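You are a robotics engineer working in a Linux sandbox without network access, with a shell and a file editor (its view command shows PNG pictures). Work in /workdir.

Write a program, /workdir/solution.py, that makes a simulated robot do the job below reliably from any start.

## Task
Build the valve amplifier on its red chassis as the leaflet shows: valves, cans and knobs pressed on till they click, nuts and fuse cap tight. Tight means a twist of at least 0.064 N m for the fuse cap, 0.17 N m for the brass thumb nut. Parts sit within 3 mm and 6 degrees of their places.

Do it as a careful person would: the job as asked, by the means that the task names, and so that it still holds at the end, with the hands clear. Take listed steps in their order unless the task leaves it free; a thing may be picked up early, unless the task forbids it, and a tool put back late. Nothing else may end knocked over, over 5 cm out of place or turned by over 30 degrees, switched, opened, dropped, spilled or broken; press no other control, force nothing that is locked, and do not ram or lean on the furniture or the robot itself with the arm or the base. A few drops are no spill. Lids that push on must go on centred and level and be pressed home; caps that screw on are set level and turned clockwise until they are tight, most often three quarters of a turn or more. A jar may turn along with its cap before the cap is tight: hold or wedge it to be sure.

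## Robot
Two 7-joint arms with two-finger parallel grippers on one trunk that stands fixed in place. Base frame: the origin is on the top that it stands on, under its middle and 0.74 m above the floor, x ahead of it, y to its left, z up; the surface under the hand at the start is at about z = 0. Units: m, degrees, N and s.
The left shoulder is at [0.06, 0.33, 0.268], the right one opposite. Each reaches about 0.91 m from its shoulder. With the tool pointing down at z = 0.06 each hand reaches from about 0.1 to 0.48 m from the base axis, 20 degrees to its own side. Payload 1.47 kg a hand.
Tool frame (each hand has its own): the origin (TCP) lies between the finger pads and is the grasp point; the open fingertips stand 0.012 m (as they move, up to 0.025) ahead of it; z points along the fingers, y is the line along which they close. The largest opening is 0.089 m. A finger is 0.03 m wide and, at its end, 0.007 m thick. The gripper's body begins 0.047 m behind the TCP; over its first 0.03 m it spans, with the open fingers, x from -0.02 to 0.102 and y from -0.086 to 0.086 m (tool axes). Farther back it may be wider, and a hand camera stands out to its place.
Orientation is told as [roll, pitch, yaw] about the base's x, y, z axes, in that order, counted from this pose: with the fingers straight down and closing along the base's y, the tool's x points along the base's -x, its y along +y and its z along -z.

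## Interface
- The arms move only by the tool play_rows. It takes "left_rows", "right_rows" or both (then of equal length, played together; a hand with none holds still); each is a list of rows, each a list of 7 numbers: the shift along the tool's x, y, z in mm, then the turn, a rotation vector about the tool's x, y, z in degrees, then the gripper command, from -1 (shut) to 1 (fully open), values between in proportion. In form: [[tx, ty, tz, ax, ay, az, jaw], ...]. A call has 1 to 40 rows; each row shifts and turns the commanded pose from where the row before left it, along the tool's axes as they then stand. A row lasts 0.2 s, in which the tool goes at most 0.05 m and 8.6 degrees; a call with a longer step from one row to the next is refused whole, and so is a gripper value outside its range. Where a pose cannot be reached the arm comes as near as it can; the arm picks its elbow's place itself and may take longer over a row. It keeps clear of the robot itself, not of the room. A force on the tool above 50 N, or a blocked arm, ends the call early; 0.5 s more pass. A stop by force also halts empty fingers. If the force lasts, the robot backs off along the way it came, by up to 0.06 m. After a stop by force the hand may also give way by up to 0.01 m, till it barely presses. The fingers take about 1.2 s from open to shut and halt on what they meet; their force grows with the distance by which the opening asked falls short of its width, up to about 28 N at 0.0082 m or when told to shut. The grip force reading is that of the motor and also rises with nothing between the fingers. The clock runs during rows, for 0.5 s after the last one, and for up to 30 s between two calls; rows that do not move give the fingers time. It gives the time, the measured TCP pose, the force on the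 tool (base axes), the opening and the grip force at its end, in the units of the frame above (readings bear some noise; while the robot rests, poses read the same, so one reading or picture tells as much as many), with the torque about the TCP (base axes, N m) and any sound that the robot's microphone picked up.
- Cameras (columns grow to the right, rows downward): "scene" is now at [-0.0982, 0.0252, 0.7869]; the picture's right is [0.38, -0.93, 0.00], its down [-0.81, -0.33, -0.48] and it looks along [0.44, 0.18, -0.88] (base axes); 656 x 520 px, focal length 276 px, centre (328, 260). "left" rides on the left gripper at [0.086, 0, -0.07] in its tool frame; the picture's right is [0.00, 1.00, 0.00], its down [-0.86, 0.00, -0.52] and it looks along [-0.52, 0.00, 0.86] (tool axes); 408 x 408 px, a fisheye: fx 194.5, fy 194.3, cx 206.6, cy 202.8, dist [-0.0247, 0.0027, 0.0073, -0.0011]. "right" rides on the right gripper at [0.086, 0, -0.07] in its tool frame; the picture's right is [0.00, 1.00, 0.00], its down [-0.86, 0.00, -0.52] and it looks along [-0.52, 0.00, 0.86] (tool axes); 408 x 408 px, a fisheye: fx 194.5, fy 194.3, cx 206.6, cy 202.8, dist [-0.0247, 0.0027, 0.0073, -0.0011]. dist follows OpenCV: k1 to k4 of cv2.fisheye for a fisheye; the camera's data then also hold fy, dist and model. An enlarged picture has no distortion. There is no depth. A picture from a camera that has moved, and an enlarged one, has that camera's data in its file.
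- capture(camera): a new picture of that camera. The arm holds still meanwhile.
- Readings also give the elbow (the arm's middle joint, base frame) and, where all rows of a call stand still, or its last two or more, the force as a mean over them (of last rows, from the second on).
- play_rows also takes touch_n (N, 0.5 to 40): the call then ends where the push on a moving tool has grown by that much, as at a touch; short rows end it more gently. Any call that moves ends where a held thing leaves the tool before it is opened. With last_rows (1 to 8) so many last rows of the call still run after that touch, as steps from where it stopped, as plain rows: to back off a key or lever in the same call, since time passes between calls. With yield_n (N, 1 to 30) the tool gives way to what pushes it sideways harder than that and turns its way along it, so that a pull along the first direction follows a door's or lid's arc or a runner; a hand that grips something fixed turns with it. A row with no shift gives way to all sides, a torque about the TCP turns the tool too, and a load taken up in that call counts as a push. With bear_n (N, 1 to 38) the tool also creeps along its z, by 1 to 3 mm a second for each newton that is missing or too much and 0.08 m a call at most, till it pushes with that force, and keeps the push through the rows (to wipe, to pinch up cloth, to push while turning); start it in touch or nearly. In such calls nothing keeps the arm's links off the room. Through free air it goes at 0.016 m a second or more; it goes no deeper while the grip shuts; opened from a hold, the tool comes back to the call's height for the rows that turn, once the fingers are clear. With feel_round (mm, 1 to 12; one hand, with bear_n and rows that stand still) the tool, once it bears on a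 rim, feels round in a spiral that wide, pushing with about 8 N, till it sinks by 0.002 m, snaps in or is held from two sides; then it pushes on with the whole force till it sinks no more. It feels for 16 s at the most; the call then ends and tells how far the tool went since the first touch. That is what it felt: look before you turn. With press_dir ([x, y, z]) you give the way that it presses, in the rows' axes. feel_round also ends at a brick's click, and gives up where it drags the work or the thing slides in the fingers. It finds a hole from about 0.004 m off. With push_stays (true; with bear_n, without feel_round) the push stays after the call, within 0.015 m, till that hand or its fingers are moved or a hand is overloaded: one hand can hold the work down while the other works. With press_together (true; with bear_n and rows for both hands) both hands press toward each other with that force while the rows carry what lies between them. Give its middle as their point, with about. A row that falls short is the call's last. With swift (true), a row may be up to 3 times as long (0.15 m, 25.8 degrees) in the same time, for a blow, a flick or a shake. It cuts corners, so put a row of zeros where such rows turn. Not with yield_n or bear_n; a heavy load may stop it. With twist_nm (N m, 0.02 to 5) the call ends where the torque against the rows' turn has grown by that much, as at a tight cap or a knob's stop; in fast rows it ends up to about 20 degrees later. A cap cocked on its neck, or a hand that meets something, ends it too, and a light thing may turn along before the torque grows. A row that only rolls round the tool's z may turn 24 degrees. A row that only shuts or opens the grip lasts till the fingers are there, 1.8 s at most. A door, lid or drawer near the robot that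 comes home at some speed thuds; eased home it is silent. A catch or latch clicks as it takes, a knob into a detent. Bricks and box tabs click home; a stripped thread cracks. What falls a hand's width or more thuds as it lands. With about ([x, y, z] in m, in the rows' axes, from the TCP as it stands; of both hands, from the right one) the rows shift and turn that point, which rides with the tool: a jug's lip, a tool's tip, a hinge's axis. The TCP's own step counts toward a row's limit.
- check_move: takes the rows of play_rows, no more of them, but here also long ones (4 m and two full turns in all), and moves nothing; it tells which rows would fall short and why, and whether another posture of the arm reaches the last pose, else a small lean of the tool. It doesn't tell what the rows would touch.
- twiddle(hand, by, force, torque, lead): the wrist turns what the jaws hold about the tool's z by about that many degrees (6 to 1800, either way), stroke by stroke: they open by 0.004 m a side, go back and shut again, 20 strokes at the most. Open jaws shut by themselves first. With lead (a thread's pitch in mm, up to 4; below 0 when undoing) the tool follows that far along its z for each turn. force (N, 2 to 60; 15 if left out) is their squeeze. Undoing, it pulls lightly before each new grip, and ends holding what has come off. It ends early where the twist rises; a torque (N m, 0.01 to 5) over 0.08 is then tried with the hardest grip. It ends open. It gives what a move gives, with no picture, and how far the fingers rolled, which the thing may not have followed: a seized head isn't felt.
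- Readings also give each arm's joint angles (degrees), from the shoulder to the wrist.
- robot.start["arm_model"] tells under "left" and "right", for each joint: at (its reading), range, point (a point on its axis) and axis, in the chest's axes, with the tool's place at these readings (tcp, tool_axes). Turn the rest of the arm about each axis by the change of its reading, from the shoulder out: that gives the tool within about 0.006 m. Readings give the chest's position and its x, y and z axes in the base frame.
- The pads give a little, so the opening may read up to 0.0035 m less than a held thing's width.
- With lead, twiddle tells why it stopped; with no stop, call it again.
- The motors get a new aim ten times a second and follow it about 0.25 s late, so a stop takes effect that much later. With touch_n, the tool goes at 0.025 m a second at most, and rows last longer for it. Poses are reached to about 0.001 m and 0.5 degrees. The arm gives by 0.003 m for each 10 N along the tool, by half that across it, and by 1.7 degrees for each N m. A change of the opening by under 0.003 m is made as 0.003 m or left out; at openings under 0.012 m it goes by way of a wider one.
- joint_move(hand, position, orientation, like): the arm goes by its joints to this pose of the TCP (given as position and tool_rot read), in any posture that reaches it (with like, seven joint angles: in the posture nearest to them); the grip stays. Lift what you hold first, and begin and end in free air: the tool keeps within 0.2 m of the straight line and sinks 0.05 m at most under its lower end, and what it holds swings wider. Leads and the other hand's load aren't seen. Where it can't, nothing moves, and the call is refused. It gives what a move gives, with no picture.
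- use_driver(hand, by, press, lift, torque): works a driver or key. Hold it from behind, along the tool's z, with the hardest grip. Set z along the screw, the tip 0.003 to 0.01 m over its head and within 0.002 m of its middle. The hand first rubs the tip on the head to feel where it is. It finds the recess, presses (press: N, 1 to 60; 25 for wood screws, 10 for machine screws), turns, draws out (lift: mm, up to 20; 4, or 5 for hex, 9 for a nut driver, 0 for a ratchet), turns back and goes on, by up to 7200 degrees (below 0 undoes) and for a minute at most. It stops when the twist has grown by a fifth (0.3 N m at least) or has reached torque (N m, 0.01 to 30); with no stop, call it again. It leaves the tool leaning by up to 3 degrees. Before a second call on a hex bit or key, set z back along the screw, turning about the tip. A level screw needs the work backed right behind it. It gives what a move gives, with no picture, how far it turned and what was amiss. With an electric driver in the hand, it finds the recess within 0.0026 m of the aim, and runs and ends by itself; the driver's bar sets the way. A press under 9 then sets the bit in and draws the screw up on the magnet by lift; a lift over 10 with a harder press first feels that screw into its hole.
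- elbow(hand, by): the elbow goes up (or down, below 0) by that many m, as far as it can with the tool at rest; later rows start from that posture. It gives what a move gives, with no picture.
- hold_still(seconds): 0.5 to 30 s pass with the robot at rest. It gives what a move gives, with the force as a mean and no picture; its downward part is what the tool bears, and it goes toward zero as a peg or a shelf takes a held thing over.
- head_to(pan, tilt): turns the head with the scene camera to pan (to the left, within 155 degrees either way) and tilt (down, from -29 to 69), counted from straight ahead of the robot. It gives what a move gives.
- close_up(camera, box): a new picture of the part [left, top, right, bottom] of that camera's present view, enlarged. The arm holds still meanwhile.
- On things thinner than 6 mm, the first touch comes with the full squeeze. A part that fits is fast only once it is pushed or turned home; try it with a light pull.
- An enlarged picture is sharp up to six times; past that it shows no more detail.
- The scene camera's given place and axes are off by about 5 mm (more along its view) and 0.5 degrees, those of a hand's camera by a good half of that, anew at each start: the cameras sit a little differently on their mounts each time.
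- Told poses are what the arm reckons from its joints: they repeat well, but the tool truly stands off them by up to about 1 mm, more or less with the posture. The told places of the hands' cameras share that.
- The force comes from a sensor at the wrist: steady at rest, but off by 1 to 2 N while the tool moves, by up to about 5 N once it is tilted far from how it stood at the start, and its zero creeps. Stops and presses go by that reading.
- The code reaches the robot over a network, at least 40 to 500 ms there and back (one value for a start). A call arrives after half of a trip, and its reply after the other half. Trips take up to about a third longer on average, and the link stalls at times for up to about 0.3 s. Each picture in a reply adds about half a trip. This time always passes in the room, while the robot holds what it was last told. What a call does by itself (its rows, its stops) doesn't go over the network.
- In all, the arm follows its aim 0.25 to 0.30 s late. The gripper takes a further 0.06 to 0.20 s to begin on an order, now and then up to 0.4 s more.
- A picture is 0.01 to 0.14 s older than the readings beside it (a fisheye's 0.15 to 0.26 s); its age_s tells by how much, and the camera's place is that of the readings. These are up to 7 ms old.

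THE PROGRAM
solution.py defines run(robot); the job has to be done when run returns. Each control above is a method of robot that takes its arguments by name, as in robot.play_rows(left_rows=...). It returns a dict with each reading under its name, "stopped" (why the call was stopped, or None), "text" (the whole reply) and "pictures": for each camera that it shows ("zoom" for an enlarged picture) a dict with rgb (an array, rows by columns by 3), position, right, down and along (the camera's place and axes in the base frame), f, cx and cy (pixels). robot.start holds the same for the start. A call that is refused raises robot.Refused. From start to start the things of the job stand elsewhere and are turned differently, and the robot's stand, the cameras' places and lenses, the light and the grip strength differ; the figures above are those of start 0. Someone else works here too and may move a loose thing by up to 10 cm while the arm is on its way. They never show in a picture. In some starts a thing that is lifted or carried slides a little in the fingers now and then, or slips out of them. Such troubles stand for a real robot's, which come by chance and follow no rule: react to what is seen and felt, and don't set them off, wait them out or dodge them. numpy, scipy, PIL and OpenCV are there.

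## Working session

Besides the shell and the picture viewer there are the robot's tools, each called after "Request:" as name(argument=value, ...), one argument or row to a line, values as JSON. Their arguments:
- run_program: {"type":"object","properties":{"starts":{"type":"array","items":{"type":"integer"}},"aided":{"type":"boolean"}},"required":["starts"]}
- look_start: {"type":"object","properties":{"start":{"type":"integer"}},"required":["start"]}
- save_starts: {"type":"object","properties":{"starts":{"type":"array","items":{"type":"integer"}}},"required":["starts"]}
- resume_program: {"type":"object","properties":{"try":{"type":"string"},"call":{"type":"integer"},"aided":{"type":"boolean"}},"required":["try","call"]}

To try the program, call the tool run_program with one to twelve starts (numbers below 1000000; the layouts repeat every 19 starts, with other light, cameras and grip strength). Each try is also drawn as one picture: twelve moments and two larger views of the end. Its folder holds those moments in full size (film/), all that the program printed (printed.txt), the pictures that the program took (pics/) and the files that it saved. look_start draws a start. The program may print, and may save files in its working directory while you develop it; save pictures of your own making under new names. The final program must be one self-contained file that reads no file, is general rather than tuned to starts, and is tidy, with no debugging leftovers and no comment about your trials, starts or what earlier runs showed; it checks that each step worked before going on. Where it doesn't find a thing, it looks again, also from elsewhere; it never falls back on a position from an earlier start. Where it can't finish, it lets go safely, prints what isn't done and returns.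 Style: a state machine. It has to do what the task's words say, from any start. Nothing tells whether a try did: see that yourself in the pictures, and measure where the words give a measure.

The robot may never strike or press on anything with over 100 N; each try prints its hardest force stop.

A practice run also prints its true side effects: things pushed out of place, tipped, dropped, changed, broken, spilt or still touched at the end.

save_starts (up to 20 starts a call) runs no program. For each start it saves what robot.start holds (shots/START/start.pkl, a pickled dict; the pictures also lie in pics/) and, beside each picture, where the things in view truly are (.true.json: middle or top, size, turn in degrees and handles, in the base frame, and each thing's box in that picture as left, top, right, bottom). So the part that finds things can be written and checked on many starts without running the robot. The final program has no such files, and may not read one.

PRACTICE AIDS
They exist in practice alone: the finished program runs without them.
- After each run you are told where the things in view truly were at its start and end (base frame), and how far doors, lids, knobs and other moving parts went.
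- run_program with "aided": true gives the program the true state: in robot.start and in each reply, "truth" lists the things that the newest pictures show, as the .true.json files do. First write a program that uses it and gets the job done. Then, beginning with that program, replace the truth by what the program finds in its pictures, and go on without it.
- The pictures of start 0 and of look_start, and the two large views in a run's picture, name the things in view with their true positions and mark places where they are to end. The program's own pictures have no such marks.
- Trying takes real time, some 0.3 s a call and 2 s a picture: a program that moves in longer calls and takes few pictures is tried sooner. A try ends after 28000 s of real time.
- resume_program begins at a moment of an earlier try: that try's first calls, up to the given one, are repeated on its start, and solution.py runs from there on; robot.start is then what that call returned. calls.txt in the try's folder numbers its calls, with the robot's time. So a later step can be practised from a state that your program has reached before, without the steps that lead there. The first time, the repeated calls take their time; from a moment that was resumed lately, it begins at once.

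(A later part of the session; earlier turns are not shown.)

```bash
cd /workdir/dev/src; cat 70_job*; cat ../wrap.py
```

```text
# ---------------------------------------------------------------------------------------------- the state machine

class State(Enum):
    """Each state is carried out by the method of Job that has its name, which gives the next state."""
    SURVEY = auto()
    CHOOSE = auto()
    SEARCH = auto()
    INSPECT = auto()
    PICK = auto()
    CLEAR_WAY = auto()
    DECIDE = auto()
    PASS_OVER = auto()
    PUT_DOWN = auto()
    FIT = auto()
    TIGHTEN = auto()
    RECOVER = auto()
    FINISH = auto()
    DONE = auto()


PATIENCE = 8   # setbacks in one step before the job is given up
SURVEYED = (RECTIFIER, POWER_VALVE, SMALL_VALVE, CAN, GUARD, NUT, CAP, KNOB)


class Job:
    def __init__(self, robot):
        self.rig = Rig(robot)
        self.bench = Bench(self.rig.arms.values())
        self.mover = Mover(self.rig, self.bench)
        self.eyes = Eyes(self.rig, self.bench, self.mover)
        self.to_do = list(LEAFLET)
        self.surveyed = False
        self.setbacks = 0             # in this step
        self.misses = 0               # tries at fitting the part since it was picked up
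        self.planner = None
        self.part = None              # the loose part that is being gone for
        self.hand = self.hold = None  # who holds it, and how
        self.last_seen = None         # where a part went missing
        self.places = []              # where a missing part is yet to be looked for

    def run(self):
        state = State.SURVEY
        while state is not State.DONE:
            try:
                state = getattr(self, state.name.lower())()
            except Setback as setback:
                self.setbacks += 1
                print(f"{self.to_do[0].name if self.to_do else 'finish'}: {setback}")
                state = State.RECOVER if self.setbacks < PATIENCE + 4 else State.DONE
        print("Not done: " + ", ".join(step.name for step in self.to_do) if self.to_do else "The amplifier is built.")

    # ------------------------------------------------------------------ holding and letting go

    def take(self, hand, hold):
        self.hand, self.hold = hand, hold
        self.mover.load[hand] = hold.skin()

    def grips(self, hand, width):
        return -0.005 < self.rig.opening(hand) - width < 0.003

    def check_grip(self):
        if not self.grips(self.hand, self.hold.width):
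            raise Setback("the part left the fingers")

    def look_at_hold(self):
        """Checks the grip and how the part lies in it. Gives the distance by which the part has slid."""
        self.check_grip()
        before = self.hold.centre
        self.take(self.hand, self.eyes.check_hold(self.hand, self.hold))
        return np.linalg.norm(self.hold.centre - before)

    def let_go(self):
        self.rig.grip(self.hand, min(self.hold.width + RELEASE, FULL_OPENING))
        self.mover.load[self.hand], self.hold = NO_POINTS, None

    def step_done(self):
        self.to_do.pop(0)
        self.setbacks, self.planner, self.last_seen, self.places = 0, None, None, []
        return State.CHOOSE

    # ------------------------------------------------------------------ finding

    def survey(self):
        sightings = [self.eyes.find_chassis()]
        for side in SIDES:
            self.eyes.calibrate(nearer_hand(side), sightings)
            self.eyes.survey(side, 0.22, SURVEYED)
        self.bench.loose += self.bench.in_stands(FUSE)
        self.surveyed, self.setbacks = True, 0
        return State.CHOOSE

    def choose(self):
        if not self.to_do:
            return State.FINISH
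        step = self.to_do[0]
        if self.planner is None or self.planner.step is not step:
            self.planner = Planner(self.rig, self.bench, self.mover, step.kind, step)
        if step in self.bench.fitted:
            return State.TIGHTEN
        self.part = max((part for part in self.bench.loose if part.kind is step.kind), key=lambda part: part.score, default=None)
        return State.INSPECT if self.part else State.SEARCH

    def search(self):
        """Looks for a missing part in one more place: near where it was last, then all over, from new sides each time."""
        bench, kind = self.bench, self.to_do[0].kind
        if not self.places:
            if self.last_seen is None:
                bench.mistaken = []
            deck = bench.chassis.at([0, 0, DECK])
            self.places = [(side, 0.22, False) for side in (*SIDES, MIDDLE)] + [(deck, 0.15, True)]
            if self.last_seen is not None:
                self.places.sort(key=lambda place: np.linalg.norm((place[0] - self.last_seen)[:2]))
                self.places.insert(0, (self.last_seen * [1, 1, 0], 0.13, False))
            self.places += [(place, 0.22, False) for place in OUTSKIRTS]
            self.last_seen = None
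        middle, half, on_deck = self.places.pop(0)
        self.eyes.survey(middle, half, [kind], 60 * self.setbacks, on_deck)
        if not self.places and not any(part.kind is kind for part in bench.loose):
            raise Setback(f"no {kind.name} was found")
        return State.CHOOSE

    def inspect(self):
        seen = self.eyes.inspect(self.part)
        if seen is None:
            self.last_seen = self.part.centre
            return State.CHOOSE
        moved, self.part = np.linalg.norm(seen.centre - self.part.centre), seen
        return State.PICK if moved < 0.015 else State.INSPECT

    # ------------------------------------------------------------------ handling

    def pick(self):
        rig, part = self.rig, self.part
        for hand, hold, opening, pose in itertools.islice(self.planner.picks(part), 8):
            rig.jaws[hand] = opening
            hover = lifted(pose, part.skin()[:, 2].max() + 0.012 - placed(finger_points(opening), *pose)[:, 2].min())
            if self.mover.go(hand, hover, [pose, lifted(pose, 0.05)]):
                break
        else:
            return State.CLEAR_WAY
        self.planner.tried_picks.append(pose)
        if short := self.mover.feel_way(hand, pose):
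            if short > 0.003:
                raise Setback("the fingers met something on their way to the part")
            rig.shift(hand, MM * UP)
        rig.grip(hand, 0)
        if not self.grips(hand, hold.width):
            raise Setback("the fingers did not close on the part as they should")
        self.bench.loose.remove(part)
        self.misses = 0
        self.take(hand, hold.as_taken(part, *rig.pose(hand)))
        rig.shift(hand, 0.05 * UP)
        self.check_grip()
        return State.DECIDE

    def clear_way(self):
        """Goes for the neighbour that keeps the fingers from the part, to use it or to put it aside."""
        bench, skin = self.bench, self.part.skin()
        everything = bench.loose
        for other in sorted(everything, key=lambda other: other.distance(skin).min()):
            if other is not self.part and other.distance(skin).min() < 0.05:
                bench.loose = [part for part in everything if part is not other]
                helps = any(self.planner.picks(self.part))
                bench.loose = everything
                if helps and self.setbacks < PATIENCE:
                    if other.kind is not self.part.kind:
                        self.planner = Planner(self.rig, bench, self.mover, other.kind)
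                    self.part, self.setbacks = other, self.setbacks + 1
                    return State.INSPECT
        self.part.score = self.part.kind.sure
        raise Setback(f"the fingers cannot get at the {self.part.kind.name}")

    def decide(self):
        fitting = self.planner.fittings(self.hand, self.hold)[0]
        passing = self.planner.passing_costs(self.hand, self.hold[None]).min()
        if min(fitting, passing) > PUTTING_DOWN + 2 or self.misses >= 3 or self.setbacks >= PATIENCE:
            return State.PUT_DOWN
        return State.FIT if fitting <= passing else State.PASS_OVER

    def pass_over(self):
        """The other hand takes the part by its top, so that it can hold it upright."""
        rig, giver, taker = self.rig, self.hand, OTHER[self.hand]
        for hold, poses in itertools.islice(self.planner.handovers(giver, self.hold), 8):
            rig.jaws[taker] = hold.width + 0.024
            axis = poses[giver][1] @ self.hold.axis
            waiting = poses[taker][0] + 0.07 * axis, poses[taker][1]
            if (self.mover.go(giver, poses[giver], [drawn_back(poses[giver], 0.06)])
                    and self.mover.go(taker, waiting, [poses[taker]], meeting=True)):
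                break
        else:
            self.planner.rule_out(taker, self.planner.holds[self.planner.passing_costs(giver, self.hold[None]).argmin()])
            raise Setback("the hands found no way to meet")
        if self.look_at_hold() > 0.003:
            raise Setback("the part has slid in the fingers")
        part = self.hold.part(*rig.pose(giver))
        p, R = hold.aimed(poses[taker][1], part)
        rig.move(taker, p + (hold.kind.length / 2 - hold.pad_span()[0] + 0.008) * part.axis, R)
        if short := self.mover.feel_way(taker, (p, R)):
            if short > 0.004:
                raise Setback("the second hand met something on its way to the part")
            rig.shift(taker, MM * part.axis)
        rig.grip(taker, 0)
        if not self.grips(taker, hold.width):
            raise Setback("the second hand did not get hold of the part")
        self.let_go()
        self.take(taker, hold.as_taken(part, *rig.pose(taker)))
        rig.move(giver, *drawn_back(rig.pose(giver), 0.06))
        self.check_grip()
        return State.DECIDE

    def put_down(self):
        rig, hand = self.rig, self.hand
        for pose in itertools.islice(self.planner.resting_places(hand, self.hold), 12):
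            if self.mover.go(hand, lifted(pose, 0.03), [pose]):
                break
        else:
            raise Setback("found nowhere to put the part down")
        self.check_grip()
        self.mover.feel_way(hand, lifted(pose, -0.008))
        self.bench.loose.append(replace(self.hold.part(*rig.pose(hand)), score=self.hold.kind.sure + 1))
        self.let_go()
        rig.shift(hand, 0.05 * UP)
        self.setbacks += 1
        return State.CHOOSE if self.setbacks < PATIENCE else State.FINISH

    # ------------------------------------------------------------------ fitting

    def fit(self):
        rig, hand, step = self.rig, self.hand, self.planner.step
        self.eyes.check_chassis(hand)
        for pose in self.planner.fittings(hand, self.hold)[1]:
            if self.mover.go(hand, lifted(pose, step.hover), [lifted(pose, -0.003)]):
                break
        else:
            self.planner.rule_out(hand, self.hold)
            raise Setback(f"the {hand} hand cannot get to the place")
        slid = self.look_at_hold()
        pose = self.hold.aimed(pose[1], self.bench.seated(step))
        if slid > 0.003 and not self.planner.has_room(hand, self.hold, pose):
            raise Setback("the part has slid in the fingers")
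        self.mover.feel_way(hand, lifted(pose, step.hover - 0.016))
        self.misses += 1
        self.press(step.push, [rig.row(hand)] * 3, feel_round=3 if self.misses == 1 else 5)
        if step.kind is GUARD:
            self.swing_onto_studs()
        if not (self.clicks_home() if step.clicks else self.sits(step.seat)):
            raise Setback("the part did not go home")
        self.bench.fitted.append(step)
        self.let_go()
        rig.shift(hand, 0.05 * UP)
        return State.TIGHTEN if step.twist else self.step_done()

    def press(self, force, rows, **options):
        down = [float(v) for v in -UP @ self.rig.pose(self.hand)[1]]
        return self.rig.play({self.hand: rows}, bear_n=force, press_dir=down, **options)

    def above_seat(self):
        return self.hold.part(*self.rig.pose(self.hand)).centre[2] - self.planner.step.seat * MM

    def clicks_home(self):
        """Without a click, a part that is nearly home is pressed harder and then tried with a light pull."""
        rig = self.rig
        if not rig.told("snap") and self.above_seat() < 0.007:
            self.press(38, [rig.row(self.hand)] * 10)
            return rig.told("snap") or self.sits(self.planner.step.seat) and bool(rig.shift(self.hand, 0.004 * UP, touch_n=4))
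        return rig.told("snap")

    def sits(self, height):
        """Whether the held part is seen to stand straight in its place, at this height in mm."""
        self.look_at_hold()
        part, seated = self.hold.part(*self.rig.pose(self.hand)), self.bench.seated(self.planner.step)
        return (abs(part.centre[2] - height * MM) < 0.0035 and np.linalg.norm((part.centre - seated.centre)[:2]) < 0.006
                and abs(part.axis @ seated.axis) > 0.98)

    def swing_onto_studs(self):
        """With one end on its stud, the guard is swung to and fro about it till the other end drops too."""
        for post in POSTS:
            if self.above_seat() > 0.003:
                self.swing(self.bench.chassis.at([*post, 0]), 0.2 * np.r_[1:4, 4:-5:-1, -2, 0], self.planner.step.push)

    def swing(self, pivot, angles, force, **options):
        return self.press(force, self.rig.rows(self.hand, swung(self.rig.pose(self.hand), pivot, angles)), **options)

    def tighten(self):
        """Turns the part clockwise stroke by stroke, bearing lightly on it, till two strokes in a row meet the twist."""
        rig, step = self.rig, self.planner.step
        self.eyes.check_chassis(self.hand)
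        for hand, hold, start, angle in itertools.islice(self.planner.strokes(), 12):
            rig.jaws[hand], pivot = hold.width + RELEASE, hold.part(*start).centre
            if self.mover.go(hand, lifted(start, 0.025), swung(start, pivot, np.linspace(0, angle, 4))):
                break
        else:
            raise Setback("no hand can get at the part to turn it")
        if self.mover.feel_way(hand, start) > 0.003:
            raise Setback("the fingers met something on their way to the part")
        self.hand, stops, total = hand, 0, 0
        while stops < 2 and total < 3600:
            rig.grip(hand, 0)
            if not self.grips(hand, hold.width):
                self.bench.fitted.remove(step)
                self.last_seen = pivot
                raise Setback("the part is not in its place")
            angles = np.arange(3, min(angle, 30) + 1, 3) if stops else np.linspace(0, angle, int(angle / 8.3) + 2)[1:]
            stops = stops + 1 if self.swing(hold.part(*rig.pose(hand)).centre, angles, 4, twist_nm=step.twist) else 0
            turned = (bearing(start[1][:, 1]) - bearing(rig.pose(hand)[1][:, 1]) + 10) % 360 - 10
            total += max(turned, 10)
            if stops < 2:
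                rig.grip(hand, hold.width + RELEASE)
                back = np.linspace(turned, 0, int(abs(turned) / (22 if angle > 100 else 8)) + 2)
                rig.follow({hand: swung(start, pivot, back)}, swift=True)
        self.hold = hold
        tight = stops == 2 and self.sits(step.seat - step.thread)
        self.let_go()
        rig.shift(hand, 0.04 * UP)
        if not tight:
            raise Setback("the part is not screwed home")
        return self.step_done()

    # ------------------------------------------------------------------ troubles, and the end

    def recover(self):
        """Frees both hands, and goes on from how things stand."""
        rig = self.rig
        if self.hold is not None and not self.grips(self.hand, self.hold.width):
            self.last_seen, self.places = rig.pose(self.hand)[0], []
            self.let_go()
        for hand in sorted(OTHER, key=lambda hand: hand == self.hand):
            if not self.mover.parked(hand):
                self.mover.back_off(hand)
        if self.hold is not None:
            return State.DECIDE
        if self.setbacks >= PATIENCE or not self.to_do:
            return State.FINISH
        return State.CHOOSE if self.surveyed else State.SURVEY

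    def finish(self):
        for hand in OTHER:
            self.mover.park(hand)
        return State.DONE


def run(robot):
    Job(robot).run()


# ---- development wrapper
import pickle as _pk, time as _tm, traceback as _tb, sys as _sys
np.set_printoptions(precision=1,suppress=True,linewidth=250)
CFG={}
class _Stop(BaseException): pass
class _W:
    def __init__(s,robot):
        s._r=robot; s.start=robot.start; s.Refused=robot.Refused; s.n=0; s.f=open('log.txt','w'); s.t=0; s.rec=[]; s.truth=[]; s.tag=''; s.line=''; s.bad=0
    def note(s,*a): print(f'   [{s.n}]',*a,file=s.f,flush=True)
    def __getattr__(s,name):
        def f(**kw):
            try: r=getattr(s._r,name)(**kw)
            except s._r.Refused as e: s.note('REFUSED',name,e); raise
            s.n+=1
            hs=[h for h in('left','right') if h+'_rows' in kw or kw.get('hand')==h]
            a={k:(len(v) if k.endswith('rows') and not isinstance(v,int) else np.round(v,2).tolist() if not isinstance(v,(str,bool)) else v) for k,v in kw.items() if k!='box'}
            ex=[l[:330].split('; the commanded')[0] for l in r['text'].split('\n') if not l.startswith(('left_','right_','time','chest','head pan','left joints','right joints'))]
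            o=''
            if 'left_position' in r:
                s.t=r['time']
                for h in hs: o+=f" {h[0].upper()} {(np.array(r[h+'_position'])*1000).round(1).tolist()} {r[h+'_tool_rot']} F{r[h+'_ft_force']} T{r[h+'_wrist_torque']} w{r[h+'_grip_width']*1000:.1f}/{r[h+'_grip_force']} q{np.round(r[h+'_joint angles']).astype(int).tolist()}"
            if name=='close_up':
                s.truth=r.get('truth',[]); j=s.job; h=kw['camera']
                s.rec.append(dict(n=s.n,tag=s.tag,hand=h,pic=r['pictures']['zoom'],pose=j.rig.pose(h),opening=j.rig.opening(h),truth=s.truth,error=j.rig.cameras[h].error,wood=j.rig.cameras[h].wood,
                    hold=j.hold and (j.hold.kind.name,j.hold.centre,j.hold.axis,j.hold.width),part=j.part and (j.part.kind.name,j.part.centre,j.part.axis),step=j.to_do and j.to_do[0].name))
            for w in('leant','out of reach','thud','crack'):
                if w in r['text'] and name!='check_move': s.line+=f' !{w}@{s.n}'
            print(s.n,f'{s.t:.1f}',name,' '.join(f'{k}={v}' for k,v in a.items()),o.replace(', ',','),*(ex if name!='close_up' else []),file=s.f,flush=True)
            if s.t>CFG.get('tmax',1500): raise _Stop()
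            return r
        return f
_KEY={'rectifier':'rectifier','power valve':'power','small valve':'small','screening can':'screening can','fuse cap':'fuse cap','knob':'knob','thumb nut':'nut','fuse':'fuse','valve guard':'guard'}
def _true(part):
    T=[t for t in DEV.truth if _KEY[part.kind.name] in t['name'] and 'board' not in t['name'] and (part.kind is not FUSE or t['name']=='fuse')]
    if not T: return ''
    t=min(T,key=lambda t:np.linalg.norm(t['centre']-part.centre)); return f" err{(part.centre-t['centre'])*1e3} tilt {angle_between(part.axis,UP):.0f}/{t['tilt']}"
def _hs(h): return 'end' if abs(h.axis[1])>.5 else f'phi{np.degrees(np.arctan2(h.axis[0],-h.axis[2])):.0f}[{h.pad_span()[0]*1e3:.0f},{h.pad_span()[1]*1e3:.0f}]x{h.centre[0]*1e3:.0f}'
def _tag(name,after=None):
    f=getattr(Eyes,name)
    def w(self,*a,**k):
        old=DEV.tag; DEV.tag=name
        try: r=f(self,*a,**k)
        finally: DEV.tag=old
        if after: after(self,r,*a)
        return r
    setattr(Eyes,name,w)
def _ch(self,r,*a):
    c=self.bench.chassis; t=[t for t in DEV.truth if 'chassis' in t['name']]
    DEV.note('CHASSIS',f'{c.x*1e3:.1f} {c.y*1e3:.1f} {wrap(c.yaw):.2f}',t and (t[0]['centre'],t[0]['yaw']),[(h,k.error*[1e3,1e3,1e3,1,1,1]) for h,k in self.rig.cameras.items()] if len(a)==2 else '')
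_tag('inspect',lambda s,r,p: DEV.note('INSPECT',p.kind.name,p.centre*1e3,'->',r and f'{r.centre*1e3} {np.round(r.axis,2).tolist()} s{r.score:.2f}'+_true(r)))
_tag('check_hold',lambda s,r,h,hold: DEV.note('HOLD',_hs(hold),_true(hold.part(*s.rig.pose(h))),'->',_hs(r),_true(r.part(*s.rig.pose(h)))))
_tag('survey',lambda s,r,*a: DEV.note('SURVEY',[(p.kind.name,np.round(p.centre*1e3).astype(int).tolist(),round(float(p.score),2)) for p in s.bench.loose]))
for _n in('check_chassis','calibrate','find_chassis'): _tag(_n,_ch)
def _state(name):
    f=getattr(Job,name)
    def w(self):
        DEV.job=self; t=_tm.process_time(); n=len(self.to_do); nm=n and self.to_do[0].name; DEV.note('==',name.upper(),self.to_do[0].name if self.to_do else '')
        try: nxt=f(self)
        except Setback as e:
            DEV.note('SETBACK',e); DEV.line+=f' X{name}@{DEV.n}'; DEV.bad+=1
            if DEV.bad>CFG.get('bad',99): print(e); raise _Stop()
            raise
        o=''
        if name in('pick','pass_over') and self.hold: o=f' {self.hand[0].upper()} {_hs(self.hold)}'; DEV.note(o)
        if name in('put_down','clear_way','search'): DEV.line+=' '+name
        DEV.note(f'cpu {_tm.process_time()-t:.1f}')
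        if len(self.to_do)<n:
            if DEV.line: print(f'{nm} t={DEV.t:.0f}{DEV.line}')
            DEV.line=''
        if name=='survey' and 'steps' in CFG:
            k=CFG['steps']; k=k(self) if callable(k) else k; self.to_do=[LEAFLET[i] for i in k]; self.bench.fitted=[LEAFLET[i] for i in CFG.get('virtual',[])]
        return nxt
    setattr(Job,name,w)
for _s in list(State)[:-1]: _state(_s.name.lower())
_run=run
def run(robot):
    global DEV
    DEV=_W(robot); t0=_tm.time()
    try: _run(DEV)
    except _Stop: print('dev stop')
    except Exception: print(_tb.format_exc()[-900:])
    print(f'end t={DEV.t:.0f} calls={DEV.n} real={_tm.time()-t0:.0f} cpu={_tm.process_time():.0f}',DEV.line)
    if CFG.get('rec',1): _pk.dump(DEV.rec,open('rec.pkl','wb'))
```

```bash
cd /workdir/dev/src; cat 35_vision*
```

```text
# ---------------------------------------------------------------------------------------------- seeing

RANDOM = np.random.default_rng(0)


def tones(colours):
    """Brightness, yellowness, and redness beside the run from blue to yellow, all as logarithms."""
    red, green, blue = np.moveaxis(np.log(colours + 4), -1, 0)
    return np.stack([green, green - blue, red - green - 0.55 * (green - blue)], -1)


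def likeness(values, colour):
    """From 0 to 1, how well tones fit a colour, given by its name or by its numbers in the table.
    Yellow counts as light, so that wood in shadow does not pass for a dark part."""
    values = values + values[..., 1:2] * np.float32([1.5, 0, 0])
    ranges = COLOUR_RANGES[list(COLOURS).index(colour) if isinstance(colour, str) else colour]
    inside = np.minimum(values - ranges[..., 0], ranges[..., 1] - values) * np.float32([3, 10, 14])
    return np.clip(np.minimum(np.minimum(inside[..., 0], inside[..., 1]), inside[..., 2]) + 0.5, 0, 1)


class View:
    """Pictures taken from one place, laid together on a square of a plane (by default a level one)."""

    def __init__(self, pictures, camera, middle, half, step, axes=np.eye(3)):
        self.eye, self.step, self.axes = true_place(pictures[0], camera.error)[0], step, axes
        self.corner = middle - axes @ [half, half, 0]
        span = step * np.arange(2 * half / step)
        points = lattice(span, span, 0.0) @ axes.T + self.corner
        colours, depth = np.zeros(points.shape, np.float32), np.full(points.shape[:2], -np.inf)
        for picture in pictures:
            new, inside = resample(picture, camera.error, points)
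            both = (inside > 0) & (depth > 0)
            if both.sum() > 500:
                new *= colours[both].sum() / new[both].sum()
            colours[inside > depth] = new[inside > depth]
            depth = np.maximum(depth, inside)
        self.colours = colours
        self.seen = (depth > 1).astype(np.uint8)
        self.levels = {}
        self.wood = self.wood_tones(camera.wood)

    def wood_tones(self, usual):
        """The tones of the bench top in this light, judged from what shows of it and of the mats."""
        values = tones(blurred(self.colours, 2))[::4, ::4][self.seen[::4, ::4] > 0]
        values = np.vstack([values, values + [0.25, 0.56, 0.08]])
        values = values[(np.abs(values - usual) < [0.6, 0.13, 0.08]).all(1)]
        return np.float32(np.median(np.vstack([values, np.tile(usual, (300, 1))]), 0))

    def pixels(self, points):
        """Where points show, as (column, row)."""
        eye = np.float32((self.eye - self.corner) @ self.axes / self.step)
        rays = (np.float32(points) - np.float32(self.eye)) @ np.float32(self.axes)
        scale = eye[2] / np.maximum(-rays[..., 2], np.float32(0.005))
        return np.stack([rays[..., k] * scale + eye[k] for k in (1, 0)], -1)

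    def hide(self, points):
        """Marks what lies behind the hull of the points as not seen."""
        points = points[(self.eye - points) @ self.axes[:, 2] > 0.005]
        if len(points):
            cv2.fillConvexPoly(self.seen, cv2.convexHull(np.clip(self.pixels(points), -2e4, 2e4).astype(np.int32)), 0)

    def shows(self, colour, points, blur):
        """From -1 to 1, how well the colour fits at each of a lattice of points; nought where they are not seen."""
        pixels = self.pixels(points)
        return (2 * likeness(sampled(self.at_level(blur)[0], pixels), colour) - 1) * sampled(self.seen, pixels)

    def line_field(self):
        """The strength and doubled direction of the edges, each counted against those round it."""
        values = tones(blurred(self.colours, max(0.8, 0.4 * MM / self.step)))
        du, dv = (cv2.Sobel(values, -1, *order, scale=MM / self.step / 8) * np.float32([1, 2, 2]) for order in ((1, 0), (0, 1)))
        uu, uv, vv = (du * du).sum(-1), (du * dv).sum(-1), (dv * dv).sum(-1)
        scale = np.sqrt((uu + vv + 1e-6) * (blurred(uu + vv, 2.5 * MM / self.step) + 0.004))
        return np.stack([uu - vv, 2 * uv], -1) / scale[..., None]

    def at_level(self, blur):
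        """The tones and the line field, softened."""
        if blur not in self.levels:
            sigma = blur / self.step
            self.levels[blur] = tones(blurred(self.colours, sigma)) - self.wood, blurred(self.line_field(), sigma)
        return self.levels[blur]


def sampled(image, pixels):
    return cv2.remap(image, pixels, None, cv2.INTER_LINEAR if image.dtype == np.float32 else cv2.INTER_NEAREST)


def agreement(kind, centres, axes, views, blur, by_colour=1.0):
    """For each pose of the kind, how well its lines and colours show in the views."""
    sums, weights = np.zeros((2, 3, len(centres)))
    for view in views:
        own, (points, across, outline, faces, colours) = kind.showing(axes, unit(view.eye - centres))
        points, beside, faces = (view.pixels(some @ np.float32(np.swapaxes(own, 1, 2)) + np.float32(centres[:, None]))
                                 for some in (points, points + (2 * MM + blur) * across, faces))
        values, lines = view.at_level(blur)
        (u, v), (even, odd) = np.moveaxis(beside - points, -1, 0), np.moveaxis(sampled(lines, points), -1, 0)
        for k, (value, weight) in enumerate((
                ((even * (u * u - v * v) + odd * 2 * u * v) / (u * u + v * v + 1e-6), sampled(view.seen, points)),
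                (likeness(sampled(values, faces), colours), sampled(view.seen, faces)),
                (likeness(sampled(values, beside), kind.colour), sampled(view.seen, beside) * outline))):
            sums[k] += (value * weight).mean(1)
            weights[k] += weight.mean(1)
    return np.array([1, by_colour, -0.7 * by_colour]) @ (sums / (weights + 0.1)) * (weights[0] / len(views)) ** 0.35


def refine(kind, measure, centres, axes, blur, rounds, turning=2.5):
    """Moves each pose uphill by trying others round it."""
    for k in range(rounds):
        size = 1.3 * blur * 0.5 ** (k / rounds)
        shifts, turns = (np.concatenate([some, -some], 1) for some in RANDOM.normal(0, size, (2, len(centres), 24, 3)))
        tried_centres = centres[:, None] + shifts * [1, 1, 1.5]
        tried_axes = unit(axes[:, None] + turns * turning / kind.length)
        scores = measure(tried_centres.reshape(-1, 3), tried_axes.reshape(-1, 3), blur).reshape(-1, 48)
        weights = np.maximum(np.argsort(np.argsort(scores), 1) - 41, 0)[..., None] / 21
        centres, axes = (tried_centres * weights).sum(1), unit((tried_axes * weights).sum(1))
    return centres, axes, measure(centres, axes, blur)


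def distinct(centres, axes, scores, count, apart):
    """The best poses, no two of them alike."""
    scores, chosen = scores.copy(), []
    while len(chosen) < count and np.isfinite(scores.max()):
        chosen.append(best := scores.argmax())
        near = np.linalg.norm(centres - centres[best], axis=1) < apart
        scores[near & (axes @ axes[best] > 0.85)] = -np.inf
        scores[near] -= 0.1
    return centres[chosen], axes[chosen]


def square(middle, half, step, z):
    span = np.arange(-half, half, step)
    return lattice(middle[0] + span, middle[1] + span, z)


class Patch:
    """A square of the bench: views of it, and the heights of the things in it on which parts may rest."""

    def __init__(self, views, middle, half, supports=(), barred=()):
        self.views, self.middle, self.half = views, middle * [1, 1, 0], half
        self.spots = square(middle, half + 0.05, 0.002, 0)
        self.relief = np.zeros(self.spots.shape[:2])
        for solid, top in [(solid, solid.centre[2] + solid.half[2]) for solid in supports] + [(solid, 1) for solid in barred]:
            self.relief = np.maximum(self.relief, top * (solid.distance(self.spots + solid.centre[2] * UP) < -0.003))

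    def holds(self, part):
        return np.abs(part.centre - self.middle)[:2].max() < self.half

    def ground(self, points):
        cells = np.clip(np.rint((points - self.spots[0, 0]) / 0.002), 0, len(self.relief) - 1).astype(int)
        return self.relief[cells[..., 0], cells[..., 1]]

    def afloat(self, kind, centres, axes):
        """How far each pose is above what lies under it."""
        points = centres[:, None] + kind.underside(axes)
        return (points[..., 2] - self.ground(points)).min(1)

    def round_guesses(self, kind):
        """Poses of the kind strewn over the places where its colour stands out."""
        spots = square(self.middle, self.half, 0.002, 0.012)
        spots[..., 2] += np.minimum(self.ground(spots), DECK * MM)
        seen = sum(sampled(view.seen, view.pixels(spots)) for view in self.views)
        shows = (seen + sum(view.shows(kind.colour, spots, 2 * MM) for view in self.views)) / np.maximum(2 * seen, 1)
        weight = np.clip(blurred(shows, 2) - np.maximum(blurred(shows, 12), 0.2), 0, 0.3) + 1e-6
        count = int(np.clip(100 * weight.sum(), 3000, 20000))
        centres = spots.reshape(-1, 3)[spread_over(weight.ravel(), count)] + RANDOM.normal(0, 2 * MM, (count, 3))
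        tilts = np.radians(RANDOM.choice([*kind.rests, kind.rests[0]], count))[:, None]
        axes = heading(RANDOM.uniform(0, 360, count)) * np.sin(tilts) + UP * np.cos(tilts)
        return centres - self.afloat(kind, centres, axes)[:, None] * UP, axes

    def rectangles(self, colour, length, width, z):
        """For each heading the place where such a rectangle is best filled with the colour; the best first."""
        spots = square(self.middle, self.half + 0.1, 0.004, z)
        shows = np.float32(sum(view.shows(colour, spots, 2 * MM) for view in self.views))
        offsets, found = square([0, 0], 0.182, 0.004, 0), []
        for yaw in np.arange(0, 180, 2.0):
            inside = (np.abs(offsets @ rotation(yaw * UP)) < [length / 2, width / 2, 1]).all(-1)
            match = cv2.filter2D(shows, -1, np.float32(inside / inside.sum()), borderType=cv2.BORDER_CONSTANT)
            found += [(match.max(), spots.reshape(-1, 3)[match.argmax()], yaw + turn) for turn in (0, 180)]
        return sorted(found, key=lambda option: -option[0])

    def plate_guesses(self, kind):
        length, width = (np.array(kind.size[:2]) - 2 * kind.rim) * MM
        _, centres, yaws = zip(*self.rectangles(kind.colour, length, width, 0.018 if kind is GUARD else BOARD / 2))
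        return np.array(centres), heading(np.array(yaws))

    def measure(self, kind, centres, axes, blur):
        """For each pose, its agreement with the views, less a toll if the kind is unlikely to rest so."""
        afloat = self.afloat(kind, centres, axes)
        toll = np.maximum(afloat - (0.01 if kind is GUARD else 0.003), 0) / 0.04 + np.maximum(-afloat - 0.001, 0) / 0.012
        toll += kind.doubt * np.clip(4 * np.abs(axes[:, 2]) - 1.2, 0, 1)
        toll += np.maximum(angle_between(axes, UP) - max(kind.rests) - 30, 0) / 60
        return agreement(kind, centres, axes, self.views, blur) - toll

    def settled(self, part):
        """The part stood upright if it leans less than it could without falling, and lifted out of its ground."""
        kind, centres, axes = part.kind, part.centre[None], part.axis[None]
        if abs(part.axis[2]) > (0.93 if kind.length > 4 * kind.radius else 0.985):
            centres, axes, _ = refine(kind, partial(self.measure, kind), centres, np.sign(axes * UP), 0.6 * MM, 8, 0)
        return replace(part, centre=centres[0] - np.clip(self.afloat(kind, centres, axes)[0], -0.0015, 0) * UP, axis=axes[0])

    def candidates(self, kind, expected=()):
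        """The likeliest poses of the kind, with those to which the expected parts lead; the best first."""
        measure = partial(self.measure, kind)
        centres, axes = self.round_guesses(kind) if isinstance(kind, Round) else self.plate_guesses(kind)
        scores = np.concatenate([measure(centres[k:k + 1000], axes[k:k + 1000], 2 * MM) for k in range(0, len(axes), 1000)])
        count = 10 if isinstance(kind, Round) and self.half > 0.1 else 3
        centres, axes = distinct(centres, axes, scores, 3 * count, 0.012)
        centres, axes = distinct(*refine(kind, measure, centres, axes, 2 * MM, 6), count, 0.008)
        centres = np.vstack([centres, centres, *(part.centre for part in expected)])
        axes = np.vstack([axes, -axes, *(part.axis for part in expected)])
        centres, axes = distinct(*refine(kind, measure, centres, axes, MM, 10), count + 2 + len(expected), 0.005)
        found = [Part(kind, *pose) for pose in zip(*refine(kind, measure, centres, axes, 0.5 * MM, 8))]
        return sorted(found, key=lambda part: -part.score)

    def cloth(self):
        """A box round the green cloth, as far as it shows; or None."""
        spots = square(self.middle, self.half, 0.003, 0.015)
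        green = np.uint8(sum(view.shows("green", spots, 2 * MM) for view in self.views) > 0.5)
        labels = cv2.connectedComponents(cv2.morphologyEx(green, cv2.MORPH_OPEN, disc(2)))[1]
        sizes = np.bincount(labels.ravel(), labels.ravel() > 0)
        if sizes.max() < 150:
            return None
        (x, y), size, yaw = cv2.minAreaRect(np.float32(spots[labels == sizes.argmax()][:, :2]))
        return box([x, y, 0.015], [*np.subtract(size, 0.015), 0.03], yaw)


def find_leaflet(view):
    """The leaflet as a solid that leans back from its foot, a 42 cm line between wood and paper; or None."""
    along, depth = grid(np.linspace(-0.205, 0.205, 28), [0.004, 0.01])
    ends, back = grid([-1, 1], [0.004, 0.008, 0.012, 0.016])
    paper = np.r_[np.c_[depth, along], np.c_[back, 0.204 * ends]] @ np.eye(2, 3)
    wood = np.r_[np.c_[-depth, along], np.c_[back, 0.218 * ends]] @ np.eye(2, 3)
    x, y = grid(np.arange(0.36, 0.62, 0.003), np.arange(0.05, 0.35, 0.006))
    feet, best = np.c_[x, y, 0 * x], (0.3, None, None)
    for yaw in np.arange(-20, 21.0):
        inner, outer = (feet[:, None] + some @ rotation(yaw * UP).T for some in (paper, wood))
        scores = (view.shows("wood", outer, MM) + view.shows("cream", inner, MM) - view.shows("wood", inner, MM)).mean(1) / 3
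        best = max(best, (scores.max(), feet[scores.argmax()], yaw), key=lambda option: option[0])
    if best[1] is None:
        return None
    axes = rotation(best[2] * UP) @ rotation([0, 24, 0])
    return Solid(best[1] + axes @ [0.05, 0, 0.14], axes, np.array([0.05, 0.215, 0.165]))
```

```bash
cd /workdir/dev; cat sim.py; cat brief.sh; cat r1.py; cat both.sh
```

```text
from lib import *
import re
build(globals()); G=globals()
cv2.setNumThreads(1)
np.set_printoptions(precision=1,suppress=True,linewidth=200)
V=os.environ.get('V')
def hs(h): return 'end' if abs(h.axis[1])>.5 else f'phi{np.degrees(np.arctan2(h.axis[0],-h.axis[2])):.0f}[{h.pad_span()[0]*1e3:.0f},{h.pad_span()[1]*1e3:.0f}]'
class Kin(FakeRobot):
    def __init__(s,S):
        s.start=startof(S); s.r={k:v for k,v in s.start.items() if k not in('pictures','arm_model')}; s.t=0; s.n=0; s.turned=0; s.bad=[]
    def run(s,kw):
        out={}
        for h in OTHER:
            if h+'_rows' in kw:
                p,R=s.job.rig.pose(h); P=[]
                for r in kw[h+'_rows']:
                    p=p+R@np.array(r[:3])*MM; R=R@rotation(r[3:6]); P.append((p,R))
                out[h]=P,s.job.rig.arms[h].solve(*stacked(P))
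        return out
    def check_move(s,**kw):
        s.t+=.3; return {'text':'fall short' if any(v[1][1].min()<-25 for v in s.run(kw).values()) else 'ok'}
    def play_rows(s,**kw):
        r=s.r=dict(s.r); r['text']=''; r['stopped']=None; j=s.job; s.n+=1
        for h,(P,(q,e)) in s.run(kw).items():
            rows=np.array(kw[h+'_rows']); k=3 if kw.get('swift') else 1
            assert len(rows)<=40 and np.linalg.norm(rows[:,:3],axis=1).max()<=50*k+1e-6, rows
            roll=np.abs(rows[:,:5]).max(1)==0
            assert (np.linalg.norm(rows[:,3:6],axis=1)<=np.where(roll,max(24,8.6*k),8.6*k)).all(), rows
            p,R=P[-1]; dt=.2*len(rows)
            if 'touch_n' in kw and sys._getframe(6).f_code.co_name=='put_down' or 'touch_n' in kw and sys._getframe(7).f_code.co_name=='put_down': p=p+.008*UP
            if 'touch_n' in kw: dt=max(dt,np.linalg.norm(rows[:,:3],axis=1).sum()/25)
            if 'feel_round' in kw: p=p-j.above_seat()*UP; r['text']='heard: snap'; dt=6; s.turned=0
            if 'twist_nm' in kw:
                a=np.linalg.norm(rows[:,3:6],axis=1).sum(); s.angle=a if not s.turned else s.angle; s.turned+=a
                if s.turned>(1800 if j.planner.step.kind is NUT else 280): r['stopped']='torque'
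            r[h+'_position']=p; r[h+'_tool_rot']=Rotation.from_matrix(R*[-1,1,-1]).as_euler('xyz',degrees=True); r[h+'_joint angles']=q[-1]
            w=(rows[-1,6]+1)/2*FULL_OPENING
            if w==0:
                f=sys._getframe()
                while f.f_code.co_name not in('pick','pass_over','tighten') and f.f_back: f=f.f_back
                w=r[h+'_grip_width'] if r[h+'_grip_force']>5 else f.f_locals['hold'].width
                r[h+'_grip_force']=28
            else: r[h+'_grip_force']=0
            r[h+'_grip_width']=w
        s.t+=dt+.8; return r
def view(self,hand,middle,half,on_deck=False): return None
Eyes.view=view
def inspect(self,part):
    half=part.kind.length/2+.025
    across_arm = bearing(part.centre - self.rig.arms[nearer_hand(part.centre)].foot) + 90
    azimuth = bearing(part.axis) if abs(part.axis[2]) < 0.8 and part.kind is not GUARD else across_arm
    self.views(part.centre, min(half, 0.15), azimuth, 28, max(0.22, 2 * half))
    if abs(part.axis[2])>.975: part.axis=UP*np.sign(part.axis[2])
    return part
Eyes.inspect=inspect
Eyes.check_chassis=lambda self,hand: self.mover.look_at(hand, self.dial_marks(), self.bench.chassis.yaw - 90, 12, 0.26)
Eyes.check_hold=lambda self,hand,hold: hold
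Job.sits=lambda self,h: True
for name in [s.name.lower() for s in State][:-1]:
    def w(self,f=getattr(Job,name),name=name):
        t=time.time(); n=len(self.to_do); nxt=f(self); o=''
        if name=='pick' and self.hold: o=f' {self.hand[0].upper()} {hs(self.hold)} lean{angle_between(self.rig.pose(self.hand)[1][:,2],-UP):.0f}'
        if name=='pass_over': o=f' {hs(self.hold)}'
        if name=='tighten': o=f' {self.hand[0].upper()} {self.rig.robot.angle:.0f} lean{angle_between(self.rig.pose(self.hand)[1][:,2],-UP):.0f}'
        if name=='fit': o=f' lean{angle_between(self.rig.pose(self.hand)[1][:,2],-UP):.0f}'
        if name in('pick','pass_over','fit','put_down','clear_way','tighten','recover','search'): self.line+=f' {name}{o} |'
        if len(self.to_do)<n:
            if V or any(x in self.line for x in('put_down','clear','recover')) or re.search('(fit|tighten . .{2,3}) lean[1-9]',self.line): print(S,LEAFLET[15-n].name,self.line,f't={self.rig.robot.t:.0f} cpu={time.time()-self.t0:.0f}',flush=True)
            self.line=''
        return nxt
    setattr(Job,name,w)
_route=Mover.route
def route(self,hand,goal,beside=()):
    r=_route(self,hand,goal,beside)
    if r is None and os.environ.get('D'):
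        start=self.rig.pose(hand); points=self.skin(hand); solids=[*self.bench.solids(),*beside]
        def who(P):
            g=np.array([gaps(points,*stacked(P),[s],.02) for s in solids]); k,i=np.unravel_index(g.argmin(),g.shape); return f'{g.min()*1e3:.0f}@{P[i][0]*1e3} by {solids[k].centre*1e3}'
        print('  ROUTE',hand,start[0]*1e3,f'{bearing(start[1][:,0]):.0f}','->',goal[0]*1e3,f'{bearing(goal[1][:,0]):.0f}','other',self.rig.pose(OTHER[hand])[0]*1e3)
        for height in (.175,.29):
            a,b=self.raised(hand,start,points,height),self.raised(hand,goal,points,height); ac=self.sweep(hand,a,b)
            print('    ',height,self.rig.arms[hand].solve(*stacked([a,b]))[1],ac and who([q for a_,b_ in itertools.pairwise([a,*ac]) for q in line(a_,b_,.02,7)]),'| up',who(line(start,a,.015,8)),'| down',who(line(b,goal,.015,8)))
    return r
Mover.route=route
for S in map(int,sys.argv[1:]):
    rb=Kin(S); job=rb.job=Job(rb); b=world(S,G)[1]; job.bench.__dict__.update(b.__dict__); job.line=''; job.t0=time.time()
    job.survey=lambda: State.CHOOSE; job.surveyed=True; job.search=lambda: State.DONE
    K=int(os.environ.get('K',0)); job.to_do=job.to_do[K:]; job.bench.fitted=list(LEAFLET[:K])
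    for st in LEAFLET[:K]: job.bench.loose.remove(max((p for p in job.bench.loose if p.kind is st.kind),key=lambda p:p.score))
    job.run(); print(S,f't={rb.t:.0f} calls={rb.n} cpu={time.time()-job.t0:.0f}',job.line,flush=True)
# brief.sh RUN [from_call [to_call]] : the gist of a log
awk -v a=${2:-0} -v b=${3:-9999} '{n=$1; gsub(/[\[\]]/,"",n); if (n+0>=a && n+0<=b) print}' /workdir/runs/$1/log.txt | grep "INSPECT .*->\|HOLD\|SETBACK\|bear_n\|^   \[[0-9]*\]  [LR]\|stopped\|leant\|REFUSED\|heard" | sed 's/ -> phi.*//; s/play_rows [a-z]*_rows=//; s/press_dir=\[[^]]*\]//; s/ q\[[^]]*\]//; s/stopped in row \([0-9]*\) ([a-z]* hand):/STOP\1/; s/it sank and bears again.*/sank/; s/the [a-z]* tool went since the first touch//' | cut -c1-230
# usage: r1.py run:n,n,n run:n ... -> sheet of recorded pictures
from lib import *
import cv2
ims=[]
for a in sys.argv[1:]:
    run,ns=a.split(':'); rec={r['n']:r for r in pickle.load(open(glob.glob(f'/workdir/runs/{run}/rec.pkl')[0],'rb'))}
    if ns.isalpha() or '_' in ns: ns=[n for n,r in rec.items() if r['tag']==ns]
    else: ns=map(int,ns.split(','))
    for n in ns:
        im=cv2.resize(rec[n]['pic']['rgb'],(300,300),interpolation=cv2.INTER_AREA); cv2.putText(im,f'{run[-3:]}:{n}',(2,12),0,.45,(255,0,255),1,cv2.LINE_AA); ims.append(im)
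sheet(ims)
export OMP_NUM_THREADS=1 OPENBLAS_NUM_THREADS=1; python $1 $(seq 100 109) > /tmp/a.txt 2>/tmp/a.err & python $1 $(seq 110 118) > /tmp/b.txt 2>/tmp/b.err; wait; cat /tmp/a.txt /tmp/b.txt; grep -hv '^T ' /tmp/a.err /tmp/b.err | tail
```

```bash
cd /workdir/dev; python r1.py 020_start114:61,64,65,66 020_start111:60 020_start100:61; cat lib.py; bash brief.sh 020_start105 | tail -40
```

```text
import glob,pickle,json,sys,os,time
import numpy as np
def build(ns):
    src=''.join(open(f).read() for f in sorted(glob.glob('/workdir/dev/src/*.py')))
    open('/tmp/_sol.py','w').write(src)
    exec(compile(src,'/tmp/_sol.py','exec'),ns)
def logpath(S):
    return sorted(glob.glob(f'/workdir/runs/01[567]_start{S}/log.pkl'))[-1]
def loadlog(S): return pickle.load(open(logpath(S),'rb'))
def truth(S):
    th={}
    for f in glob.glob(f'/workdir/shots/{S%19}/pics/*.true.json'):
        for t in json.load(open(f))['things']: th[(t['name'],tuple(t['centre']))]=t
    return list(th.values())
REG={'right':(0.25,-0.12),'left':(0.29,0.50)}
def survey_views(S,h,ns,step=0.0007):
    cal=pickle.load(open('/workdir/dev/cal.pkl','rb')); log=loadlog(S)
    return [ns['View']([l[2] for l in log if l[0]==f'sur{k}' and l[1]==h],cam(cal[S][1][h]),np.r_[REG[h],0],0.22,step) for k in(0,1)]
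def kind_of(name,ns):
    for k,v in {'rectifier':'RECTIFIER','power':'POWER_VALVE','small valve':'SMALL_VALVE','screening':'CAN','cap':'CAP','knob':'KNOB','nut':'NUT','guard':'GUARD','fuse':'FUSE'}.items():
        if k in name and 'board' not in name: return ns[v]
def draw(view,part,ns,px=180,half=None,gain=1,text=''):
    import cv2
    k=part.kind; half=half or (k.length/2+0.012)
    c=view.pixels(part.centre); s=half/view.step*1.08; M=np.array([[0,-1,0],[-1,0,0]],float)*0
    sc=px/(2*s); M=np.array([[-sc,0,px/2+c[0]*sc],[0,-sc,px/2+c[1]*sc]])
    im=cv2.warpAffine(np.clip(view.colours*gain,0,255).astype(np.uint8),M,(px,px),flags=cv2.INTER_CUBIC)
    tw=ns['unit'](view.eye-part.centre); F,a=k.showing(part.axis[None],tw[None]); F=F[0]; a=[c[0] for c in a] if hasattr(k,'profile') else a
    for p,o in zip(view.pixels(a[0]@F.T+part.centre),a[2]):
        q=M@np.r_[p,1]; cv2.circle(im,(int(round(q[0]*16)),int(round(q[1]*16))),12,(255,0,0) if o else (0,255,0),-1,cv2.LINE_AA,4)
    cv2.putText(im,text,(1,10),0,0.36,(255,0,255),1,cv2.LINE_AA)
    return im
def sheet(ims,name='m',width=1800):
    from PIL import Image
    n=width//ims[0].shape[1]//2*2; ims=list(ims)
    while len(ims)%n: ims.append(ims[0]*0)
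    Image.fromarray(np.vstack([np.hstack(ims[i:i+n]) for i in range(0,len(ims),n)])).save(f'/workdir/pics/{name}.png')

def cam(e,wood=(5.05,.43,0)):
    import types
    return types.SimpleNamespace(error=e,wood=np.array(wood))

def startof(S): return pickle.load(open(f'/workdir/shots/{S%19}/start.pkl','rb'))
def arms(S,ns):
    st=startof(S); return [ns['Arm'](st['arm_model'][h],st['chest position'],st['chest axes']) for h in('left','right')]
class FakeRobot:
    class Refused(Exception): pass
    def __init__(s,S): s.start=startof(S)
def world(S,ns):
    rig=ns['Rig'](FakeRobot(S)); b=ns['Bench'](rig.arms.values()); d=pickle.load(open(f'/workdir/dev/bench{S}.pkl','rb'))
    K={k.name:k for k in ns.values() if isinstance(k,(ns['Round'],ns['Plate']))}; P=ns['Part']
    b.chassis=ns['Chassis'](*d['chassis']); b.leaflet=ns['Solid'](**d['leaflet']); b.cloth=d['cloth'] and ns['Solid'](**d['cloth'])
    b.boards={K[n]:P(K[n],c,a) for n,c,a in d['boards']}; b.loose=[P(K[n],c,a,s) for n,c,a,s in d['loose']]+b.in_stands(ns['FUSE'])
    return rig,b,ns['Mover'](rig,b)
   [53] INSPECT valve guard [376.2 -70.3  19.3] -> [375.9 -69.8  18.3] [0.0, 1.0, 0.0] s1.92 err[ 0.9  0.2 -1.7] tilt 90/0
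   [58]  L phi90[-15,15]x0
   [64] HOLD phi90[-15,15]x0  err[ 0.  -0.6 -0.9] tilt 90/0
66 88.9 3 bear_n=6  feel_round=3  L [286.8,235.6,154.2] [0.1,0.1,-145.2] F[-0.5,-0.3,1.1] T[0.02,0.02,-0.37] w38.4/28.0 : [-0.0005, 0.0007, -0.0005] STOP3 sank
   [67] HOLD phi90[-16,14]x1  err[ 0.3 -0.1 -1. ] tilt 90/0
   [75] INSPECT fuse [231.4  10.2  25. ] -> [230.9  10.6  25. ] [0.0, 0.0, 1.0] s1.17 err[0.9 0.6 0. ] tilt 0/0
   [80]  L phi-45[2,49]x11
   [86] HOLD phi-45[2,49]x11  err[ 0.3 -0.2 -0.7] tilt 0/2
88 126.8 3 bear_n=8  feel_round=3  L [187.1,244.2,89.7] [-0.1,-44.2,-109.5] F[-0.2,-0.6,0.5] T[-0.03,0.03,-0.01] w6.4/27.2 : [-0.0018, -0.0012, -0.0148] STOP3 sank
   [89] HOLD phi-43[1,49]x10  err[ 0.1 -0.8 -0.6] tilt 1/2
   [89] SETBACK the part did not go home
93 135.4 2 touch_n=4  L [134.8,457.4,44.2] [-0.2,-43.6,170.0] F[0.2,0.7,-0.3] T[-0.07,0.06,0.05] w6.4/27.2 STOP2 the force on the tool changed by as much as was asked
   [101] INSPECT fuse [120.5 460.   28.4] -> [120.8 460.1  16. ] [0.0, 0.0, 1.0] s1.26 err[-0.2  0.1  0. ] tilt 0/0
   [106]  L phi-45[-6,41]x3
   [112] HOLD phi-45[-6,41]x3  err[ 0.1 -0.1  0.1] tilt 0/0
114 180.7 3 bear_n=8  feel_round=3  L [191.8,249.8,80.3] [-0.1,-49.7,-117.4] F[-3.1,-7.2,9.0] T[-0.32,0.18,-0.01] w6.0/27.3 : [-0.0003, 0.0026, -0.0019]
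   [115] HOLD phi-47[-6,41]x4  err[ 1.   0.9 -2.1] tilt 2/7
   [115] SETBACK the part did not go home
119 186.8 2 touch_n=4  L [110.4,475.9,35.9] [0.2,-47.9,-59.9] F[-0.1,-0.5,-0.1] T[0.02,-0.02,0.03] w6.0/26.8 STOP2 the force on the tool changed by as much as was asked
   [127] INSPECT fuse [119.6 460.1  20.9] -> [114.1 459.9  17.9] [0.46, -0.18, 0.87] s1.41 err[-6.9  2.9  1.9] tilt 30/0
   [132]  L phi-45[-6,41]x3
   [138] HOLD phi-45[-6,41]x3  err[ 3.8  5.6 -1.5] tilt 0/25
   [138] SETBACK the part has slid in the fingers
142 219.1 2 touch_n=4  L [110.4,476.1,35.6] [0.3,-45.0,-60.3] F[-0.2,-1.0,-0.7] T[0.04,-0.04,0.07] w6.4/27.4 STOP2 the force on the tool changed by as much as was asked
   [150] INSPECT fuse [119.5 460.3  24.4] -> [117.1 463.    3.1] [-0.51, 0.86, 0.0] s1.40 err[0.1 0.  0.1] tilt 90/90
   [156] INSPECT fuse [117.1 463.    3.1] -> [117.3 462.7   3.3] [-0.49, 0.87, 0.01] s1.40 err[ 0.3 -0.3  0.3] tilt 89/90
   [156] SETBACK the fingers cannot get at the fuse
   [162] INSPECT fuse [117.3 462.7   3.3] -> [117.4 462.5   3.2] [0.48, -0.88, -0.01] s1.38 err[ 0.4 -0.5  0.2] tilt 90/90
   [162] SETBACK the fingers cannot get at the fuse
```

View /workdir/dev/pics/m.png

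```text
The path /workdir/dev/pics/m.png does not exist. Please provide a valid path.
```

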